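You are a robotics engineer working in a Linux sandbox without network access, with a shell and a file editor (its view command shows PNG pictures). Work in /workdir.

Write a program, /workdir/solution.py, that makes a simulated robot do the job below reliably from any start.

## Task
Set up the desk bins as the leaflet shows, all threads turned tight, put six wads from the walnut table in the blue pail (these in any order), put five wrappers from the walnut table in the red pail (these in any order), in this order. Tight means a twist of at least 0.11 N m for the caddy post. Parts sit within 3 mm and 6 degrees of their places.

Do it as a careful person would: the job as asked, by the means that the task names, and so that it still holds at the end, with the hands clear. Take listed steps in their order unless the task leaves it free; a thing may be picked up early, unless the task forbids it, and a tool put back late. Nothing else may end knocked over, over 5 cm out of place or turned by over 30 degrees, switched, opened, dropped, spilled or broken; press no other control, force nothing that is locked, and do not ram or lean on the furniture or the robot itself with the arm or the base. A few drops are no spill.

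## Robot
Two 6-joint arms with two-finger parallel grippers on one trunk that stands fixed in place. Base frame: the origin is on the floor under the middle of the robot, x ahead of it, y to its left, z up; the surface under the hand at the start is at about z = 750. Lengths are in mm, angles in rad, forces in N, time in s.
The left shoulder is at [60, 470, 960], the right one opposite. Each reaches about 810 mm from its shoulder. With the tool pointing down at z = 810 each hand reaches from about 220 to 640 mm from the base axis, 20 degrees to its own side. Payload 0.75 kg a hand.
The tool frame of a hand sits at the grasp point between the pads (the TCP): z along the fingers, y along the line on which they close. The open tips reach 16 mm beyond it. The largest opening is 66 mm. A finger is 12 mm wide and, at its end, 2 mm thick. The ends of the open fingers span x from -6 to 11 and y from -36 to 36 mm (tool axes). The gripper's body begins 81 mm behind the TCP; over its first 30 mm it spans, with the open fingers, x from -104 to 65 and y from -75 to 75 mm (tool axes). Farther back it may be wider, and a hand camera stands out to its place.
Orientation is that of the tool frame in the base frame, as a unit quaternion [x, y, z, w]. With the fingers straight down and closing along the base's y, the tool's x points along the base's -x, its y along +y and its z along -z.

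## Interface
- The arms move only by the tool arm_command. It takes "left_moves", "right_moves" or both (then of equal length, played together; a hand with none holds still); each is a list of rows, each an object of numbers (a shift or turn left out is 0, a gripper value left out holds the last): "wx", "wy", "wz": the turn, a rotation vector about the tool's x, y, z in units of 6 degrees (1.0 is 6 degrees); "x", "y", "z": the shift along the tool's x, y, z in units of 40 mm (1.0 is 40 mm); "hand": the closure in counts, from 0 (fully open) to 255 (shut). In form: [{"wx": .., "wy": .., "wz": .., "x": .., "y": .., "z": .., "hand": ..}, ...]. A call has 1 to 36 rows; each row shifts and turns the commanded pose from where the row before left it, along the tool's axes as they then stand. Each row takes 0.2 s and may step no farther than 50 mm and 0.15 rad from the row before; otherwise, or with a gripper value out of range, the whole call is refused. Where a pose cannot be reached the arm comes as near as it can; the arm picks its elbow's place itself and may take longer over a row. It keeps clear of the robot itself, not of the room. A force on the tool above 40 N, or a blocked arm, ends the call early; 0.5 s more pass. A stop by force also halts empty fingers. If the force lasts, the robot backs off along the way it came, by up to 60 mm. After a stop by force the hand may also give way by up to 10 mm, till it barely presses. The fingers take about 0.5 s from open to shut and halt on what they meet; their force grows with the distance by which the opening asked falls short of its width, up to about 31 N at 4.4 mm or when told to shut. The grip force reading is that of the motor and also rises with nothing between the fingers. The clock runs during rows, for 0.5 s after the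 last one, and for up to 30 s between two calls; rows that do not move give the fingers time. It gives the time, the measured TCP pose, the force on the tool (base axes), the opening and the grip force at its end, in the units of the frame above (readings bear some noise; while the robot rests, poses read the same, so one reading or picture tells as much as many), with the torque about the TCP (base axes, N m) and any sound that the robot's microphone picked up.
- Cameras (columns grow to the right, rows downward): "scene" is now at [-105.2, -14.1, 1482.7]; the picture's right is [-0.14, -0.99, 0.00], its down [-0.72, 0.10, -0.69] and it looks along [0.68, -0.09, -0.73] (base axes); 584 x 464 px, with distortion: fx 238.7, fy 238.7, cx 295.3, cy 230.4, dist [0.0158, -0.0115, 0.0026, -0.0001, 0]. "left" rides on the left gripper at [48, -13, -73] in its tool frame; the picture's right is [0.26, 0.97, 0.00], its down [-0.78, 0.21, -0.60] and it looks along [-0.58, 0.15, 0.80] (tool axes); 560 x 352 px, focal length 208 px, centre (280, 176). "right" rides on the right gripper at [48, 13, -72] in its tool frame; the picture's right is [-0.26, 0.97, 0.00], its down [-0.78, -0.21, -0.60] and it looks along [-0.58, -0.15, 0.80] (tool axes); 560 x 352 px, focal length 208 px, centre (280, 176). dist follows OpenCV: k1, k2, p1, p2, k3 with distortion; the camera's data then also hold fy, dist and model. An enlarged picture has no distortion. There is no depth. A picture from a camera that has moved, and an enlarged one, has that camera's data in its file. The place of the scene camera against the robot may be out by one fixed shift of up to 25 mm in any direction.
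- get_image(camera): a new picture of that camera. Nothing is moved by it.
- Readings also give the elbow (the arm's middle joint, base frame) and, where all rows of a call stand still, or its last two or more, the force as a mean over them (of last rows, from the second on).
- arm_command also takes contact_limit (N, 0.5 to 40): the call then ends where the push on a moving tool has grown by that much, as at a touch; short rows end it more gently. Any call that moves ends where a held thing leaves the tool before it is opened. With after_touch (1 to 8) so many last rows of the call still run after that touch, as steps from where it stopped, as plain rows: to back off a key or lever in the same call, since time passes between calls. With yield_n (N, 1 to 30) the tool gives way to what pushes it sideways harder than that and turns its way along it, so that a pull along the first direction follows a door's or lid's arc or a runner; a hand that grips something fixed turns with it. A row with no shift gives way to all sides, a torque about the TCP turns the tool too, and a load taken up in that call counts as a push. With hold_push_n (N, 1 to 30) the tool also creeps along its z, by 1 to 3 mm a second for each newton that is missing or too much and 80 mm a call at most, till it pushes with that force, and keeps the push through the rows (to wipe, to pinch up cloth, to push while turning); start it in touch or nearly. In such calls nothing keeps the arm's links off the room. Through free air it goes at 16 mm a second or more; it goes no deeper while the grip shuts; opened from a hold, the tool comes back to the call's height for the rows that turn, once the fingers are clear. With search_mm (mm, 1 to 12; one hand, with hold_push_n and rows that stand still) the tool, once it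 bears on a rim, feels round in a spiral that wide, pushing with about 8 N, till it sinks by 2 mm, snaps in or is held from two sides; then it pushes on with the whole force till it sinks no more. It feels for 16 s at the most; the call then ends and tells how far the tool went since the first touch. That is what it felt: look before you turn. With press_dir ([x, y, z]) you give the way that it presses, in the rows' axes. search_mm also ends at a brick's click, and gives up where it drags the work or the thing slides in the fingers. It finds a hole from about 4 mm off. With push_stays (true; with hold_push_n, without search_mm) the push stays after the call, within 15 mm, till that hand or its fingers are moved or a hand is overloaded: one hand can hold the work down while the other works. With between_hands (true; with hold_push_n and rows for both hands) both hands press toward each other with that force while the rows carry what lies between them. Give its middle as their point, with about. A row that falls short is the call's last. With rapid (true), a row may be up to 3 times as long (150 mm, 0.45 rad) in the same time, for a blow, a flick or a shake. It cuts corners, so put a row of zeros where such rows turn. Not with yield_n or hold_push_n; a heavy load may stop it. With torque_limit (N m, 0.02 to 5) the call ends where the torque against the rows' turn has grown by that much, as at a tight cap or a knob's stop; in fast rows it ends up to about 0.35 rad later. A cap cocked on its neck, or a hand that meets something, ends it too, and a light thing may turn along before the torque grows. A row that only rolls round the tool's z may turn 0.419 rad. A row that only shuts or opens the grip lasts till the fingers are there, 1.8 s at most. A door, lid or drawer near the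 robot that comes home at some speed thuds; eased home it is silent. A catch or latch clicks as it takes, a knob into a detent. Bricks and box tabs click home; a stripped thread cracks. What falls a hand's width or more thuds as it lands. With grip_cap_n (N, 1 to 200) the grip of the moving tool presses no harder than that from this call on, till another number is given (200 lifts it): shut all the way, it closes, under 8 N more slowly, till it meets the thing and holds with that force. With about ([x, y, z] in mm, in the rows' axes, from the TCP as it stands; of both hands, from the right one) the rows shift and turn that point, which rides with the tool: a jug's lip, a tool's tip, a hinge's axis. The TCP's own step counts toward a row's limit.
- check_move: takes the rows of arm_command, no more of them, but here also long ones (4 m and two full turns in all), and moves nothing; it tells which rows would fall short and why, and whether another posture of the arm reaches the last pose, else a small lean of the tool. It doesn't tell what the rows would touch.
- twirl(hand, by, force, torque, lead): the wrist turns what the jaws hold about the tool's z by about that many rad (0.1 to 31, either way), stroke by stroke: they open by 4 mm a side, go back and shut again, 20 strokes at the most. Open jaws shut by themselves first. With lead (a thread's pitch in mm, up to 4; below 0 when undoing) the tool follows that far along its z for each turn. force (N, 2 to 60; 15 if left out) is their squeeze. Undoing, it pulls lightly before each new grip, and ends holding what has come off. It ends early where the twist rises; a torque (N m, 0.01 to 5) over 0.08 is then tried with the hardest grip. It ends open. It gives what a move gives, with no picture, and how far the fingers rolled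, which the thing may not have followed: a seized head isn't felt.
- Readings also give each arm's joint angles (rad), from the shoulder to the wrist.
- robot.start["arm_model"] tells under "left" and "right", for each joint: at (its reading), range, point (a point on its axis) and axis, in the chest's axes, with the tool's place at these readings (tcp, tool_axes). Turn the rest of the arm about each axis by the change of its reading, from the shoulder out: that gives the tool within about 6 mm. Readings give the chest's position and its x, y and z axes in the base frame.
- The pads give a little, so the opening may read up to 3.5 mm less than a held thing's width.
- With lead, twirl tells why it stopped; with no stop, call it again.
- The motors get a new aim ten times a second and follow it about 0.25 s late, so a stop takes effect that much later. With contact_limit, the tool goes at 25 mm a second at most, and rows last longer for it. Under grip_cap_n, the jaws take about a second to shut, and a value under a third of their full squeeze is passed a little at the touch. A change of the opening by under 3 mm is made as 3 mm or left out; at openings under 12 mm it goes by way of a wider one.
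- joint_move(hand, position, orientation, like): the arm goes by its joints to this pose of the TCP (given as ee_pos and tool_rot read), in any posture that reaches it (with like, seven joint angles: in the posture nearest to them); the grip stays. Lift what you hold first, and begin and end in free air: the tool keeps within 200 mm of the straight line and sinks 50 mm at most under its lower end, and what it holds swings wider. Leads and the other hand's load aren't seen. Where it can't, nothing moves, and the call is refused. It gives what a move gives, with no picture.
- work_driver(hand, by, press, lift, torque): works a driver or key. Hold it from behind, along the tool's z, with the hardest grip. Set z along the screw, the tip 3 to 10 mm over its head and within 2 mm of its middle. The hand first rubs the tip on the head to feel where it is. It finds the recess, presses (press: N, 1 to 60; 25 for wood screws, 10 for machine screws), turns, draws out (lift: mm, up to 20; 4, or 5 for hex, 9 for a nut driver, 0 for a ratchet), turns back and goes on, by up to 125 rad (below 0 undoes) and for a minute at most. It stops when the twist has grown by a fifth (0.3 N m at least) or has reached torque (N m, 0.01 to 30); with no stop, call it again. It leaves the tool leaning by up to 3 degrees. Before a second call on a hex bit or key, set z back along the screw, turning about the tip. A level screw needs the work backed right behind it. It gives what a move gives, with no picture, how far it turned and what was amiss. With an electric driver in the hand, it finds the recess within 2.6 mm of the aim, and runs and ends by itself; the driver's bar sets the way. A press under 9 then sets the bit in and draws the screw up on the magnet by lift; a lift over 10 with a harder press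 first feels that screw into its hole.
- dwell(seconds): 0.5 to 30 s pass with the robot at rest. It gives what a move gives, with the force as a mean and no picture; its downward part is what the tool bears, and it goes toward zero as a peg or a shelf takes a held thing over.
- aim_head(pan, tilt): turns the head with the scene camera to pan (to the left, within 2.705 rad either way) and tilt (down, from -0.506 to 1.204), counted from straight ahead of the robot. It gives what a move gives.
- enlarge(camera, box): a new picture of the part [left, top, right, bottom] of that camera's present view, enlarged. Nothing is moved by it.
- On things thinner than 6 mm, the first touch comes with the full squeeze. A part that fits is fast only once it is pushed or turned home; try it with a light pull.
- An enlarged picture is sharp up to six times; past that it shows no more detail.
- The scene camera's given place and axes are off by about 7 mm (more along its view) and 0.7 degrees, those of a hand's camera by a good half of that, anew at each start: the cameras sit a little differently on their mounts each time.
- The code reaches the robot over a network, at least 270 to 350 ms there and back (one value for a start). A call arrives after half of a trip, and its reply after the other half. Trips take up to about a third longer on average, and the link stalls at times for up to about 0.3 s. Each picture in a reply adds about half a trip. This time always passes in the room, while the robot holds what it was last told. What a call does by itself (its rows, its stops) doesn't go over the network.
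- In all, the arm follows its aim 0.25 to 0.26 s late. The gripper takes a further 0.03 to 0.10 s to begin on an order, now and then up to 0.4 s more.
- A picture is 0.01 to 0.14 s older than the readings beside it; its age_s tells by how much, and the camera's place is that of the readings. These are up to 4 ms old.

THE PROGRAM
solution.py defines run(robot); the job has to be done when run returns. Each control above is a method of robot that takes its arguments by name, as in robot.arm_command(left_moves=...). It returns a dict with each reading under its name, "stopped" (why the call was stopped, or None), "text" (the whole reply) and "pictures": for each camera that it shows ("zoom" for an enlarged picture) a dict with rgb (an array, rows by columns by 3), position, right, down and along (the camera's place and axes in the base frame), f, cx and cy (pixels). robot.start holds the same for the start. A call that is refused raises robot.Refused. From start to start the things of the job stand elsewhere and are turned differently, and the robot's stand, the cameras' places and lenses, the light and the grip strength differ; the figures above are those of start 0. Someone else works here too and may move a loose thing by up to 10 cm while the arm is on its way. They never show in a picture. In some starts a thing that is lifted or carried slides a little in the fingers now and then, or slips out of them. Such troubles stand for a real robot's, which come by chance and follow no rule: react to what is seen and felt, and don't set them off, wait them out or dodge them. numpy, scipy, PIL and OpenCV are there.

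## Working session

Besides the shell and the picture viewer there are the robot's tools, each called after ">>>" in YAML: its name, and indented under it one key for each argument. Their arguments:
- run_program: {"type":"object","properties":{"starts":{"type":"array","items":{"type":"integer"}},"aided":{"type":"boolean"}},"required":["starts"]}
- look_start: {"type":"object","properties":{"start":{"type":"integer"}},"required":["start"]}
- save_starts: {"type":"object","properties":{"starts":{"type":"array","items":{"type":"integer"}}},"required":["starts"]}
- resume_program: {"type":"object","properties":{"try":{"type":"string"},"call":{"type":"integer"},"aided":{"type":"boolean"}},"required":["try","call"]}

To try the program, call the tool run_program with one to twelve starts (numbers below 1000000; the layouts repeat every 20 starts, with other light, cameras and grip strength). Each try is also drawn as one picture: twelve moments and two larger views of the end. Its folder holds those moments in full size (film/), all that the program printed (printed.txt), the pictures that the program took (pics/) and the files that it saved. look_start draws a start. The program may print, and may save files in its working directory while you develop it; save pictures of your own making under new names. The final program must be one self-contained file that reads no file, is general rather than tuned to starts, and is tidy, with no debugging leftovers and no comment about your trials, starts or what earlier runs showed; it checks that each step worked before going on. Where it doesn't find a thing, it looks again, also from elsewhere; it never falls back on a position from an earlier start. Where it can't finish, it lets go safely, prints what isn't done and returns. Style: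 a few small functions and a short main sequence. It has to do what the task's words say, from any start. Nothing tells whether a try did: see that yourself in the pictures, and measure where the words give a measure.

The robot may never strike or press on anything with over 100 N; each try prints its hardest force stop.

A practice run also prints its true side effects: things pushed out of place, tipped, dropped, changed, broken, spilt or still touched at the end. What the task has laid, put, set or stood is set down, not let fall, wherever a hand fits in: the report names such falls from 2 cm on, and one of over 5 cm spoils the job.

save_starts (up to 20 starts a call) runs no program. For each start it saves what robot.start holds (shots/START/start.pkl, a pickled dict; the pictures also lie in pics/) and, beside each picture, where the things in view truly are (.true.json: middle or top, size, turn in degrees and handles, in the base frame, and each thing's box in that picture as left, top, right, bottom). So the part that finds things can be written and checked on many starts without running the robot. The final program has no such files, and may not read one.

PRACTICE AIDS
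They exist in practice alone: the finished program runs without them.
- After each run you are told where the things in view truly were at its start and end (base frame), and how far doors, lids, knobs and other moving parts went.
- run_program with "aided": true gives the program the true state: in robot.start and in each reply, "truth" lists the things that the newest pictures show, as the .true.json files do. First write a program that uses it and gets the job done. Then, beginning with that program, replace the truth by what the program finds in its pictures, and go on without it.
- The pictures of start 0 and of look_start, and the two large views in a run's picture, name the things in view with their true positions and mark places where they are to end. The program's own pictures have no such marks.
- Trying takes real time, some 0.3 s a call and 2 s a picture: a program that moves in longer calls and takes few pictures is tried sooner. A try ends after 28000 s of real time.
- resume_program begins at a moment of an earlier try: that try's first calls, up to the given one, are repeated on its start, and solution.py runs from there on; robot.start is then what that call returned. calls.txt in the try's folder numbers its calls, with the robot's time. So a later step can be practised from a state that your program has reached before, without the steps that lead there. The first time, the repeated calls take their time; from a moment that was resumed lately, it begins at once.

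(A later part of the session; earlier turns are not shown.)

>>> run_program:
  starts: [192,193,194,195,196,197,198,199,200,201,202,203]

```text
start 192: the program ran to its end; ended at 1479 s after 895 calls; force stops 0; side effects: none; picture: runs/095_start192/film.png
truly, at the start (base frame, mm): bin caddy middle [548.0, 138.0, 765.0], turned -86.0 degrees; blue pail middle [610.0, 420.0, 810.0], turned -93.0 degrees; blue sign middle [444.0, -240.0, 779.0], turned -83.0 degrees; red pail middle [618.0, -115.0, 810.0], turned -78.0 degrees; red sign middle [409.0, -244.0, 779.0], turned -83.0 degrees; caddy post middle [479.0, -236.0, 834.0], turned 97.0 degrees; carrying knob middle [285.0, 470.0, 767.0], turned -160.0 degrees; yellow pail ring middle [765.0, 590.0, 758.0], turned 92.0 degrees; green pail ring middle [593.0, -308.0, 758.0], turned -9.0 degrees; wad middle [401.0, 279.0, 761.0], turned -126.0 degrees; wad middle [300.0, -237.0, 762.0], turned -152.0 degrees; wad middle [414.0, -1.0, 763.0], turned -40.0 degrees; wad middle [396.0, 196.0, 763.0], turned -177.0 degrees; wad middle [669.0, 130.0, 763.0], turned -102.0 degrees; wad middle [335.0, 253.0, 762.0], turned 96.0 degrees; wrapper middle [339.0, -165.0, 760.0], turned -6.0 degrees
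truly, at the end (base frame, mm): bin caddy middle [351.0, 2.0, 765.0], turned -93.0 degrees; blue pail middle [368.0, 83.0, 818.0], turned -94.0 degrees; blue sign middle [294.0, 84.0, 779.0], turned -92.0 degrees; red pail middle [360.0, -78.0, 818.0], turned -95.0 degrees; red sign middle [287.0, -75.0, 779.0], turned -93.0 degrees; caddy post middle [365.0, 2.0, 842.0], turned -65.0 degrees; carrying knob middle [365.0, 2.0, 923.0], turned -102.0 degrees; yellow pail ring middle [368.0, 83.0, 874.0], turned -4.0 degrees; green pail ring middle [360.0, -78.0, 874.0], turned 49.0 degrees; wad middle [335.0, 80.0, 777.0], turned -93.0 degrees; wad middle [381.0, 82.0, 775.0], turned -61.0 degrees; wad middle [349.0, 113.0, 781.0], turned -159.0 degrees; wad middle [361.0, 90.0, 793.0], turned 52.0 degrees; wad middle [402.0, 76.0, 798.0], turned 74.0 degrees; wrapper middle [393.0, -81.0, 784.0], turned 88.0 degrees; wrapper middle [358.0, -99.0, 787.0], turned -48.0 degrees
[895] DONE

start 193: the program ran to its end; ended at 1513 s after 869 calls; force stops 0; side effects: none; picture: runs/095_start193/film.png
truly, at the start (base frame, mm): bin caddy middle [532.0, -54.0, 765.0], turned -92.0 degrees; blue pail middle [544.0, 191.0, 810.0], turned -90.0 degrees; blue sign middle [408.0, -463.0, 779.0], turned -107.0 degrees; red pail middle [613.0, -331.0, 810.0], turned -99.0 degrees; red sign middle [374.0, -453.0, 779.0], turned -107.0 degrees; caddy post middle [441.0, -473.0, 834.0], turned 73.0 degrees; carrying knob middle [434.0, 273.0, 767.0], turned -155.0 degrees; yellow pail ring middle [622.0, 403.0, 758.0], turned 112.0 degrees; green pail ring middle [682.0, -524.0, 758.0], turned 27.0 degrees; wad middle [319.0, 50.0, 762.0], turned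 -96.0 degrees; wad middle [669.0, 135.0, 762.0], turned -44.0 degrees; wad middle [673.0, -120.0, 763.0], turned -150.0 degrees; wad middle [301.0, 278.0, 761.0], turned 54.0 degrees; wad middle [403.0, -160.0, 763.0], turned -16.0 degrees; wad middle [390.0, 16.0, 763.0], turned -7.0 degrees; wrapper middle [324.0, -218.0, 759.0], turned 81.0 degrees
truly, at the end (base frame, mm): bin caddy middle [344.0, 2.0, 765.0], turned -90.0 degrees; blue pail middle [360.0, 81.0, 818.0], turned -89.0 degrees; blue sign middle [283.0, 82.0, 779.0], turned -90.0 degrees; red pail middle [356.0, -78.0, 818.0], turned -89.0 degrees; red sign middle [283.0, -78.0, 779.0], turned -90.0 degrees; caddy post middle [358.0, 2.0, 842.0], turned 153.0 degrees; carrying knob middle [358.0, 2.0, 923.0], turned -156.0 degrees; yellow pail ring middle [360.0, 81.0, 874.0], turned 55.0 degrees; green pail ring middle [356.0, -78.0, 874.0], turned 117.0 degrees; wad middle [359.0, 76.0, 774.0], turned -28.0 degrees; blue pail top [360.0, 81.0, 762.0], turned -89.0 degrees; wad middle [366.0, 90.0, 795.0], turned 34.0 degrees; wad middle [330.0, 96.0, 779.0], turned 67.0 degrees; wad middle [364.0, 117.0, 778.0], turned -2.0 degrees; wad middle [338.0, 59.0, 782.0], turned -104.0 degrees; wad middle [386.0, 105.0, 806.0], turned 131.0 degrees
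[184] trouble fetch_caddy 1 : the fingers met something on their way to the caddy
[738] trouble bin_strays wad blue pail : the wad is no longer where it was
[754] trouble bin_strays wad blue pail : the wad is no longer where it was
[869] DONE

start 194: the program ran to its end; ended at 1612 s after 940 calls; force stops 1, the hardest at 40 N; side effects: none; picture: runs/095_start194/film.png
truly, at the start (base frame, mm): bin caddy middle [573.0, 38.0, 765.0], turned -92.0 degrees; blue pail middle [645.0, 327.0, 810.0], turned 91.0 degrees; blue sign middle [438.0, -366.0, 779.0], turned -84.0 degrees; red pail middle [560.0, -215.0, 810.0], turned -4.0 degrees; red sign middle [403.0, -370.0, 779.0], turned -84.0 degrees; caddy post middle [473.0, -362.0, 834.0], turned 96.0 degrees; carrying knob middle [351.0, 572.0, 767.0], turned 28.0 degrees; yellow pail ring middle [600.0, 507.0, 758.0], turned 136.0 degrees; green pail ring middle [776.0, -394.0, 758.0], turned -101.0 degrees; wad middle [300.0, 153.0, 763.0], turned -23.0 degrees; wad middle [591.0, -398.0, 763.0], turned 127.0 degrees; wad middle [424.0, -92.0, 763.0], turned -6.0 degrees; wad middle [416.0, -221.0, 762.0], turned 161.0 degrees; wad middle [418.0, 202.0, 762.0], turned 58.0 degrees; wad middle [403.0, 474.0, 761.0], turned -167.0 degrees; wrapper middle [353.0, 360.0, 760.0], turned -68.0 degrees
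truly, at the end (base frame, mm): bin caddy middle [344.0, 2.0, 765.0], turned -91.0 degrees; blue pail middle [359.0, 83.0, 818.0], turned -92.0 degrees; blue sign middle [285.0, 82.0, 779.0], turned -91.0 degrees; red pail middle [356.0, -81.0, 818.0], turned -94.0 degrees; red sign middle [281.0, -77.0, 779.0], turned -91.0 degrees; caddy post middle [358.0, 1.0, 842.0], turned -105.0 degrees; carrying knob middle [358.0, 1.0, 923.0], turned -3.0 degrees; yellow pail ring middle [359.0, 83.0, 874.0], turned 47.0 degrees; green pail ring middle [356.0, -81.0, 874.0], turned -11.0 degrees; wad middle [380.0, 110.0, 776.0], turned -28.0 degrees; blue pail top [359.0, 83.0, 762.0], turned -92.0 degrees; wad middle [329.0, 81.0, 778.0], turned -107.0 degrees; wad middle [390.0, 75.0, 787.0], turned 89.0 degrees; wad middle [362.0, 78.0, 773.0], turned -165.0 degrees; wad middle [346.0, 114.0, 787.0], turned -109.0 degrees; wad middle [353.0, 80.0, 799.0], turned -103.0 degrees
[147] trouble fetch_caddy 1 : the caddy is no longer where it was
[849] trouble bin_piece wrapper red pail : the wrapper has slipped out of the fingers
[940] DONE

start 195: the program ran to its end; ended at 1994 s after 1030 calls; force stops 0; side effects: bins knob is still touched; picture: runs/095_start195/film.png
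truly, at the start (base frame, mm): bin caddy middle [541.0, 157.0, 765.0], turned -91.0 degrees; blue pail middle [634.0, 401.0, 810.0], turned 177.0 degrees; blue sign middle [433.0, -292.0, 779.0], turned -95.0 degrees; red pail middle [647.0, -118.0, 810.0], turned -102.0 degrees; red sign middle [399.0, -288.0, 779.0], turned -95.0 degrees; caddy post middle [468.0, -295.0, 834.0], turned 85.0 degrees; carrying knob middle [421.0, 554.0, 767.0], turned -155.0 degrees; yellow pail ring middle [680.0, 618.0, 758.0], turned 145.0 degrees; green pail ring middle [614.0, -314.0, 758.0], turned -69.0 degrees; wad middle [349.0, 364.0, 763.0], turned 144.0 degrees; wad middle [485.0, 469.0, 761.0], turned 6.0 degrees; wad middle [405.0, 88.0, 763.0], turned -40.0 degrees; wad middle [280.0, -22.0, 762.0], turned 23.0 degrees; wad middle [423.0, 252.0, 763.0], turned 94.0 degrees; wad middle [672.0, 170.0, 762.0], turned -73.0 degrees; wrapper middle [512.0, -44.0, 760.0], turned 173.0 degrees
truly, at the end (base frame, mm): bin caddy middle [348.0, -3.0, 765.0], turned -89.0 degrees; blue pail middle [634.0, 401.0, 810.0], turned 177.0 degrees; blue sign middle [433.0, -293.0, 779.0], turned -96.0 degrees; red pail middle [647.0, -118.0, 810.0], turned -102.0 degrees; red sign middle [398.0, -289.0, 779.0], turned -96.0 degrees; caddy post middle [383.0, 277.0, 761.0], turned 25.0 degrees; carrying knob middle [364.0, 1.0, 953.0], turned -39.0 degrees; yellow pail ring middle [680.0, 618.0, 758.0], turned 145.0 degrees; green pail ring middle [614.0, -314.0, 758.0], turned -69.0 degrees; wad middle [333.0, 288.0, 762.0], turned 23.0 degrees; wad middle [421.0, 333.0, 763.0], turned -14.0 degrees; wad middle [265.0, 252.0, 763.0], turned 91.0 degrees; wad middle [485.0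, 469.0, 761.0], turned 6.0 degrees; wad middle [672.0, 170.0, 762.0], turned -73.0 degrees; wrapper middle [308.0, -338.0, 760.0], turned 148.0 degrees; red pail top [647.0, -118.0, 754.0], turned -102.0 degrees
[350] trouble screw_post : the post does not go into its place
[396] trouble screw_post : the post jams on its stud
[405] trouble screw_post : the post is not seen in the hand
[414] trouble screw_post : the post is not seen in the hand
[423] trouble screw_post : the post is not seen in the hand
[432] trouble screw_post : the post is not seen in the hand
[441] trouble screw_post : the post is not seen in the hand
[450] trouble screw_post : the post is not seen in the hand
[459] trouble screw_post : the post is not seen in the hand
[490] trouble screw_post : the post jams on its stud
[510] trouble screw_post : the post jams on its stud
[668] trouble mount knob . : the knob does not snap home
[693] trouble mount knob . : the knob does not snap home
[740] trouble mount knob . : the knob does not snap home
[765] trouble mount knob . : the knob does not snap home
[790] trouble mount knob . : the knob does not snap home
[836] trouble mount knob . : the knob does not snap home
[861] trouble mount knob . : the knob does not snap home
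[886] trouble mount knob . : the knob does not snap home
[934] trouble mount knob . : the knob does not snap home
[959] trouble mount knob . : the knob does not snap home
[984] trouble mount knob . : the knob does not snap home
[1030] trouble mount knob . : the knob does not snap home
[1030] FAILED attempt Trouble(Trouble('the knob does not snap home'))

start 196: the program ran to its end; ended at 1705 s after 1015 calls; force stops 0; side effects: none; picture: runs/095_start196/film.png
truly, at the start (base frame, mm): bin caddy middle [578.0, -4.0, 765.0], turned -92.0 degrees; blue pail middle [613.0, 228.0, 810.0], turned -84.0 degrees; blue sign middle [339.0, -352.0, 779.0], turned -93.0 degrees; red pail middle [612.0, -289.0, 810.0], turned -5.0 degrees; red sign middle [304.0, -350.0, 779.0], turned -93.0 degrees; caddy post middle [374.0, -353.0, 834.0], turned 87.0 degrees; carrying knob middle [460.0, 440.0, 767.0], turned 117.0 degrees; yellow pail ring middle [780.0, 423.0, 758.0], turned -106.0 degrees; green pail ring middle [595.0, -478.0, 758.0], turned -75.0 degrees; wad middle [332.0, 330.0, 761.0], turned 63.0 degrees; wad middle [346.0, -442.0, 763.0], turned 155.0 degrees; wad middle [396.0, 112.0, 763.0], turned -31.0 degrees; wad middle [337.0, -55.0, 762.0], turned -136.0 degrees; wad middle [318.0, 238.0, 762.0], turned -4.0 degrees; wad middle [330.0, 24.0, 763.0], turned -64.0 degrees; wrapper middle [360.0, -214.0, 759.0], turned 109.0 degrees
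truly, at the end (base frame, mm): bin caddy middle [337.0, -2.0, 765.0], turned -91.0 degrees; blue pail middle [352.0, 76.0, 818.0], turned -93.0 degrees; blue sign middle [277.0, 79.0, 779.0], turned -91.0 degrees; red pail middle [347.0, -84.0, 818.0], turned -88.0 degrees; red sign middle [274.0, -80.0, 779.0], turned -91.0 degrees; caddy post middle [351.0, -3.0, 842.0], turned 167.0 degrees; carrying knob middle [351.0, -3.0, 923.0], turned 116.0 degrees; yellow pail ring middle [352.0, 76.0, 874.0], turned -143.0 degrees; green pail ring middle [347.0, -84.0, 874.0], turned -17.0 degrees; wad middle [325.0, 62.0, 780.0], turned 5.0 degrees; blue pail top [352.0, 76.0, 762.0], turned -93.0 degrees; wad middle [354.0, 73.0, 774.0], turned 146.0 degrees; wad middle [330.0, 101.0, 778.0], turned 44.0 degrees; wad middle [355.0, 42.0, 778.0], turned 8.0 degrees; wad middle [360.0, 105.0, 785.0], turned -14.0 degrees; wad middle [386.0, 70.0, 789.0], turned -89.0 degrees
[77] trouble fetch_caddy 1 : the wrapper has slipped out of the fingers
[781] trouble bin_strays wad blue pail : the wad is no longer where it was
[795] trouble bin_strays wad blue pail : the wad is no longer where it was
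[809] trouble bin_strays wad blue pail : the wad is no longer where it was
[823] trouble bin_strays wad blue pail : the wad is no longer where it was
[849] trouble bin_piece wrapper red pail : the wrapper has slipped out of the fingers
[887] trouble bin_piece wrapper red pail : the fingers missed the wrapper
[925] trouble bin_piece wrapper red pail : the wrapper has slipped out of the fingers
[1015] DONE

start 197: the program ran to its end; ended at 1393 s after 779 calls; force stops 0; side effects: none; picture: runs/095_start197/film.png
truly, at the start (base frame, mm): bin caddy middle [499.0, 137.0, 765.0], turned -75.0 degrees; blue pail middle [595.0, 381.0, 810.0], turned -86.0 degrees; blue sign middle [477.0, -308.0, 779.0], turned -101.0 degrees; red pail middle [595.0, -105.0, 810.0], turned -90.0 degrees; red sign middle [442.0, -302.0, 779.0], turned -101.0 degrees; caddy post middle [511.0, -315.0, 834.0], turned 79.0 degrees; carrying knob middle [439.0, 533.0, 767.0], turned 95.0 degrees; yellow pail ring middle [553.0, 656.0, 758.0], turned 162.0 degrees; green pail ring middle [620.0, -258.0, 758.0], turned -91.0 degrees; wad middle [478.0, -402.0, 763.0], turned -172.0 degrees; wad middle [422.0, -160.0, 762.0], turned 4.0 degrees; wad middle [376.0, -280.0, 763.0], turned 178.0 degrees; wad middle [558.0, 518.0, 762.0], turned 61.0 degrees; wad middle [360.0, 429.0, 763.0], turned -124.0 degrees; wrapper middle [442.0, 411.0, 760.0], turned -102.0 degrees; wrapper middle [299.0, 102.0, 760.0], turned -12.0 degrees
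truly, at the end (base frame, mm): bin caddy middle [345.0, 0.0, 765.0], turned -90.0 degrees; blue pail middle [361.0, 79.0, 818.0], turned -89.0 degrees; blue sign middle [284.0, 80.0, 779.0], turned -90.0 degrees; red pail middle [358.0, -82.0, 818.0], turned -92.0 degrees; red sign middle [285.0, -79.0, 779.0], turned -90.0 degrees; caddy post middle [359.0, 0.0, 842.0], turned 180.0 degrees; carrying knob middle [359.0, 0.0, 923.0], turned 95.0 degrees; yellow pail ring middle [361.0, 79.0, 874.0], turned 105.0 degrees; green pail ring middle [358.0, -82.0, 874.0], turned -67.0 degrees; wad middle [374.0, 113.0, 798.0], turned -22.0 degrees; blue pail top [361.0, 79.0, 762.0], turned -89.0 degrees; wad middle [356.0, 82.0, 775.0], turned 151.0 degrees; wad middle [392.0, 93.0, 775.0], turned -57.0 degrees; wad middle [371.0, 72.0, 797.0], turned -176.0 degrees; wrapper middle [385.0, -85.0, 781.0], turned -92.0 degrees; red pail top [358.0, -82.0, 762.0], turned -92.0 degrees
[779] DONE

start 198: the program ran to its end; ended at 1611 s after 931 calls; force stops 0; side effects: none; picture: runs/095_start198/film.png
truly, at the start (base frame, mm): bin caddy middle [560.0, -64.0, 765.0], turned -92.0 degrees; blue pail middle [631.0, 234.0, 810.0], turned 83.0 degrees; blue sign middle [445.0, -480.0, 779.0], turned -77.0 degrees; red pail middle [595.0, -305.0, 810.0], turned -90.0 degrees; red sign middle [411.0, -487.0, 779.0], turned -77.0 degrees; caddy post middle [480.0, -472.0, 834.0], turned 103.0 degrees; carrying knob middle [519.0, 252.0, 767.0], turned -67.0 degrees; yellow pail ring middle [619.0, 456.0, 758.0], turned 49.0 degrees; green pail ring middle [597.0, -489.0, 758.0], turned -82.0 degrees; wad middle [426.0, 99.0, 763.0], turned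 -164.0 degrees; wad middle [433.0, -66.0, 763.0], turned 93.0 degrees; wad middle [362.0, 340.0, 762.0], turned 40.0 degrees; wad middle [283.0, -421.0, 762.0], turned -67.0 degrees; wad middle [298.0, 70.0, 761.0], turned 0.0 degrees; wad middle [482.0, -326.0, 763.0], turned 105.0 degrees; wrapper middle [512.0, 158.0, 760.0], turned 11.0 degrees
truly, at the end (base frame, mm): bin caddy middle [353.0, 6.0, 765.0], turned -93.0 degrees; blue pail middle [373.0, 86.0, 818.0], turned -91.0 degrees; blue sign middle [296.0, 88.0, 779.0], turned -93.0 degrees; red pail middle [363.0, -73.0, 818.0], turned -93.0 degrees; red sign middle [288.0, -71.0, 779.0], turned -93.0 degrees; caddy post middle [367.0, 5.0, 842.0], turned -95.0 degrees; carrying knob middle [367.0, 5.0, 923.0], turned -100.0 degrees; yellow pail ring middle [373.0, 86.0, 874.0], turned -45.0 degrees; green pail ring middle [363.0, -73.0, 874.0], turned 9.0 degrees; wad middle [376.0, 53.0, 780.0], turned 32.0 degrees; blue pail top [373.0, 86.0, 762.0], turned -91.0 degrees; wad middle [370.0, 86.0, 775.0], turned -104.0 degrees; wad middle [340.0, 88.0, 778.0], turned -87.0 degrees; wad middle [402.0, 85.0, 778.0], turned 48.0 degrees; wad middle [381.0, 116.0, 784.0], turned 57.0 degrees; wad middle [377.0, 70.0, 801.0], turned 169.0 degrees
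[931] DONE

start 199: the program ran to its end; ended at 1718 s after 923 calls; force stops 0; side effects: none; picture: runs/095_start199/film.png
truly, at the start (base frame, mm): bin caddy middle [549.0, -164.0, 765.0], turned -93.0 degrees; blue pail middle [634.0, 78.0, 810.0], turned -163.0 degrees; blue sign middle [446.0, -542.0, 779.0], turned -100.0 degrees; red pail middle [667.0, -406.0, 810.0], turned -78.0 degrees; red sign middle [411.0, -536.0, 779.0], turned -100.0 degrees; caddy post middle [480.0, -548.0, 834.0], turned 80.0 degrees; carrying knob middle [311.0, 253.0, 767.0], turned 12.0 degrees; yellow pail ring middle [719.0, 292.0, 758.0], turned -65.0 degrees; green pail ring middle [665.0, -601.0, 758.0], turned -129.0 degrees; wad middle [353.0, -372.0, 762.0], turned 125.0 degrees; wad middle [346.0, -266.0, 763.0], turned -19.0 degrees; wad middle [338.0, -587.0, 763.0], turned -158.0 degrees; wad middle [490.0, 124.0, 762.0], turned -113.0 degrees; wad middle [415.0, -152.0, 763.0], turned -15.0 degrees; wad middle [545.0, 405.0, 761.0], turned -171.0 degrees; wrapper middle [348.0, -488.0, 760.0], turned 88.0 degrees
truly, at the end (base frame, mm): bin caddy middle [343.0, -9.0, 765.0], turned -92.0 degrees; blue pail middle [359.0, 73.0, 818.0], turned -93.0 degrees; blue sign middle [284.0, 72.0, 779.0], turned -92.0 degrees; red pail middle [354.0, -88.0, 818.0], turned -93.0 degrees; red sign middle [279.0, -86.0, 779.0], turned -92.0 degrees; caddy post middle [357.0, -9.0, 842.0], turned -62.0 degrees; carrying knob middle [357.0, -9.0, 923.0], turned 70.0 degrees; yellow pail ring middle [359.0, 73.0, 874.0], turned -138.0 degrees; green pail ring middle [354.0, -88.0, 874.0], turned -39.0 degrees; wad middle [376.0, 44.0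, 777.0], turned -144.0 degrees; blue pail top [359.0, 73.0, 762.0], turned -93.0 degrees; wad middle [356.0, 73.0, 774.0], turned 23.0 degrees; wad middle [390.0, 82.0, 778.0], turned 112.0 degrees; wad middle [359.0, 102.0, 782.0], turned 120.0 degrees; wad middle [368.0, 70.0, 800.0], turned -137.0 degrees; wrapper middle [365.0, -69.0, 779.0], turned -26.0 degrees
[923] DONE

start 200: the program ran to its end; ended at 1508 s after 870 calls; force stops 0; side effects: none; picture: runs/095_start200/film.png
truly, at the start (base frame, mm): bin caddy middle [580.0, -99.0, 765.0], turned -88.0 degrees; blue pail middle [664.0, 140.0, 810.0], turned 90.0 degrees; blue sign middle [517.0, -536.0, 779.0], turned -112.0 degrees; red pail middle [629.0, -343.0, 810.0], turned 171.0 degrees; red sign middle [484.0, -523.0, 779.0], turned -112.0 degrees; caddy post middle [549.0, -549.0, 834.0], turned 68.0 degrees; carrying knob middle [599.0, 267.0, 767.0], turned -85.0 degrees; yellow pail ring middle [749.0, 301.0, 758.0], turned -24.0 degrees; green pail ring middle [684.0, -509.0, 758.0], turned 98.0 degrees; wad middle [389.0, -365.0, 763.0], turned -69.0 degrees; wad middle [368.0, 16.0, 763.0], turned -30.0 degrees; wad middle [478.0, -346.0, 763.0], turned -31.0 degrees; wad middle [297.0, -339.0, 762.0], turned -31.0 degrees; wad middle [430.0, 150.0, 761.0], turned -76.0 degrees; wad middle [348.0, 145.0, 762.0], turned 12.0 degrees; wrapper middle [702.0, -218.0, 760.0], turned 90.0 degrees
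truly, at the end (base frame, mm): bin caddy middle [347.0, -2.0, 765.0], turned -92.0 degrees; blue pail middle [364.0, 77.0, 818.0], turned -89.0 degrees; blue sign middle [289.0, 81.0, 779.0], turned -92.0 degrees; red pail middle [355.0, -83.0, 818.0], turned -92.0 degrees; red sign middle [282.0, -80.0, 779.0], turned -92.0 degrees; caddy post middle [361.0, -3.0, 842.0], turned -144.0 degrees; carrying knob middle [361.0, -3.0, 923.0], turned -147.0 degrees; yellow pail ring middle [364.0, 77.0, 874.0], turned -24.0 degrees; green pail ring middle [355.0, -83.0, 874.0], turned -176.0 degrees; wad middle [328.0, 74.0, 783.0], turned -105.0 degrees; blue pail top [364.0, 77.0, 762.0], turned -89.0 degrees; wad middle [346.0, 104.0, 783.0], turned 75.0 degrees; wad middle [360.0, 80.0, 773.0], turned -143.0 degrees; wad middle [393.0, 71.0, 774.0], turned -105.0 degrees; wad middle [382.0, 106.0, 782.0], turned -6.0 degrees; wad middle [368.0, 72.0, 796.0], turned 87.0 degrees
[870] DONE

start 201: the program ran to its end; ended at 1572 s after 922 calls; force stops 0; side effects: none; picture: runs/095_start201/film.png
truly, at the start (base frame, mm): bin caddy middle [630.0, -91.0, 765.0], turned -87.0 degrees; blue pail middle [647.0, 147.0, 810.0], turned 8.0 degrees; blue sign middle [504.0, -569.0, 779.0], turned -84.0 degrees; red pail middle [660.0, -368.0, 810.0], turned 101.0 degrees; red sign middle [470.0, -573.0, 779.0], turned -84.0 degrees; caddy post middle [539.0, -565.0, 834.0], turned 96.0 degrees; carrying knob middle [424.0, 258.0, 767.0], turned 85.0 degrees; yellow pail ring middle [739.0, 331.0, 758.0], turned -157.0 degrees; green pail ring middle [767.0, -543.0, 758.0], turned 145.0 degrees; wad middle [474.0, -65.0, 763.0], turned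 -36.0 degrees; wad middle [375.0, -2.0, 763.0], turned 25.0 degrees; wad middle [491.0, -144.0, 762.0], turned 149.0 degrees; wad middle [420.0, 357.0, 761.0], turned -63.0 degrees; wad middle [477.0, -444.0, 763.0], turned -166.0 degrees; wad middle [393.0, -548.0, 762.0], turned 8.0 degrees; wrapper middle [468.0, 175.0, 760.0], turned 178.0 degrees
truly, at the end (base frame, mm): bin caddy middle [337.0, 2.0, 765.0], turned -91.0 degrees; blue pail middle [353.0, 84.0, 818.0], turned -88.0 degrees; blue sign middle [278.0, 83.0, 779.0], turned -91.0 degrees; red pail middle [351.0, -79.0, 818.0], turned -92.0 degrees; red sign middle [276.0, -76.0, 779.0], turned -91.0 degrees; caddy post middle [351.0, 2.0, 842.0], turned -180.0 degrees; carrying knob middle [351.0, 2.0, 923.0], turned 24.0 degrees; yellow pail ring middle [353.0, 84.0, 874.0], turned -158.0 degrees; green pail ring middle [351.0, -79.0, 874.0], turned 174.0 degrees; wad middle [346.0, 60.0, 775.0], turned 29.0 degrees; blue pail top [353.0, 84.0, 762.0], turned -88.0 degrees; wad middle [358.0, 116.0, 779.0], turned -59.0 degrees; wad middle [324.0, 106.0, 781.0], turned -118.0 degrees; wad middle [383.0, 93.0, 780.0], turned 66.0 degrees; wad middle [347.0, 86.0, 792.0], turned -73.0 degrees; wad middle [374.0, 111.0, 810.0], turned 168.0 degrees
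[922] DONE

start 202: the program ran to its end; ended at 1545 s after 876 calls; force stops 1, the hardest at 40 N; side effects: none; picture: runs/095_start202/film.png
truly, at the start (base frame, mm): bin caddy middle [536.0, -160.0, 765.0], turned -90.0 degrees; blue pail middle [643.0, 77.0, 810.0], turned 6.0 degrees; blue sign middle [451.0, -562.0, 779.0], turned -86.0 degrees; red pail middle [632.0, -403.0, 810.0], turned -87.0 degrees; red sign middle [416.0, -565.0, 779.0], turned -86.0 degrees; caddy post middle [486.0, -560.0, 834.0], turned 94.0 degrees; yellow pail ring middle [583.0, 230.0, 758.0], turned -84.0 degrees; green pail ring middle [702.0, -593.0, 758.0], turned -126.0 degrees; blue pail top [643.0, 77.0, 754.0], turned 6.0 degrees; wad middle [308.0, -569.0, 762.0], turned 166.0 degrees; wad middle [694.0, -207.0, 763.0], turned 60.0 degrees; wad middle [309.0, 269.0, 762.0], turned 42.0 degrees; wad middle [429.0, 57.0, 763.0], turned 91.0 degrees; wad middle [506.0, -373.0, 763.0], turned -177.0 degrees; wrapper middle [321.0, -173.0, 760.0], turned 150.0 degrees; wrapper middle [460.0, 167.0, 760.0], turned 5.0 degrees
truly, at the end (base frame, mm): bin caddy middle [338.0, 4.0, 765.0], turned -92.0 degrees; blue pail middle [357.0, 84.0, 818.0], turned -92.0 degrees; blue sign middle [279.0, 85.0, 779.0], turned -92.0 degrees; red pail middle [350.0, -76.0, 818.0], turned -91.0 degrees; red sign middle [274.0, -74.0, 779.0], turned -92.0 degrees; caddy post middle [352.0, 4.0, 842.0], turned -73.0 degrees; carrying knob middle [352.0, 4.0, 923.0], turned 6.0 degrees; yellow pail ring middle [357.0, 84.0, 874.0], turned -113.0 degrees; green pail ring middle [350.0, -76.0, 874.0], turned -37.0 degrees; wad middle [365.0, 66.0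, 775.0], turned 15.0 degrees; blue pail top [357.0, 84.0, 762.0], turned -92.0 degrees; wad middle [338.0, 109.0, 774.0], turned 34.0 degrees; wad middle [376.0, 99.0, 777.0], turned -134.0 degrees; wad middle [351.0, 86.0, 795.0], turned -70.0 degrees; wad middle [368.0, 116.0, 797.0], turned -34.0 degrees; wrapper middle [360.0, -70.0, 783.0], turned -95.0 degrees
[743] trouble bin_strays wad blue pail : the wad is no longer where it was
[787] trouble bin_piece wrapper red pail : the wrapper did not come up
[876] DONE

start 203: the program ran to its end; ended at 1501 s after 901 calls; force stops 0; side effects: none; picture: runs/095_start203/film.png
truly, at the start (base frame, mm): bin caddy middle [616.0, 103.0, 765.0], turned -85.0 degrees; blue pail middle [640.0, 370.0, 810.0], turned -84.0 degrees; blue sign middle [485.0, -315.0, 779.0], turned -90.0 degrees; red pail middle [687.0, -163.0, 810.0], turned -101.0 degrees; red sign middle [450.0, -315.0, 779.0], turned -90.0 degrees; caddy post middle [520.0, -315.0, 834.0], turned 90.0 degrees; carrying knob middle [575.0, 491.0, 767.0], turned -90.0 degrees; yellow pail ring middle [767.0, 570.0, 758.0], turned -134.0 degrees; green pail ring middle [687.0, -331.0, 758.0], turned -107.0 degrees; wad middle [535.0, 302.0, 763.0], turned -100.0 degrees; wad middle [294.0, 55.0, 763.0], turned 72.0 degrees; wad middle [569.0, -139.0, 763.0], turned -7.0 degrees; wad middle [386.0, 314.0, 762.0], turned 172.0 degrees; wad middle [435.0, 398.0, 761.0], turned -159.0 degrees; wad middle [274.0, -313.0, 762.0], turned -61.0 degrees; wrapper middle [448.0, 514.0, 760.0], turned -126.0 degrees
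truly, at the end (base frame, mm): bin caddy middle [343.0, -4.0, 765.0], turned -90.0 degrees; blue pail middle [356.0, 75.0, 818.0], turned -87.0 degrees; blue sign middle [282.0, 75.0, 779.0], turned -90.0 degrees; red pail middle [358.0, -83.0, 818.0], turned -90.0 degrees; red sign middle [282.0, -84.0, 779.0], turned -90.0 degrees; caddy post middle [357.0, -4.0, 842.0], turned 12.0 degrees; carrying knob middle [357.0, -4.0, 923.0], turned 179.0 degrees; yellow pail ring middle [356.0, 75.0, 874.0], turned 134.0 degrees; green pail ring middle [358.0, -83.0, 874.0], turned -106.0 degrees; wad middle [375.0, 104.0, 778.0], turned 140.0 degrees; blue pail top [356.0, 75.0, 762.0], turned -87.0 degrees; wad middle [342.0, 48.0, 774.0], turned 159.0 degrees; wad middle [363.0, 78.0, 773.0], turned 157.0 degrees; wad middle [332.0, 97.0, 778.0], turned -126.0 degrees; wad middle [356.0, 86.0, 799.0], turned 64.0 degrees; red pail top [358.0, -83.0, 762.0], turned -90.0 degrees
[140] trouble fetch_caddy 1 : the wrapper has slipped out of the fingers
[791] trouble bin_piece wrapper red pail : the fingers missed the wrapper
[828] trouble bin_piece wrapper red pail : the wrapper has slipped out of the fingers
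[901] DONE
```

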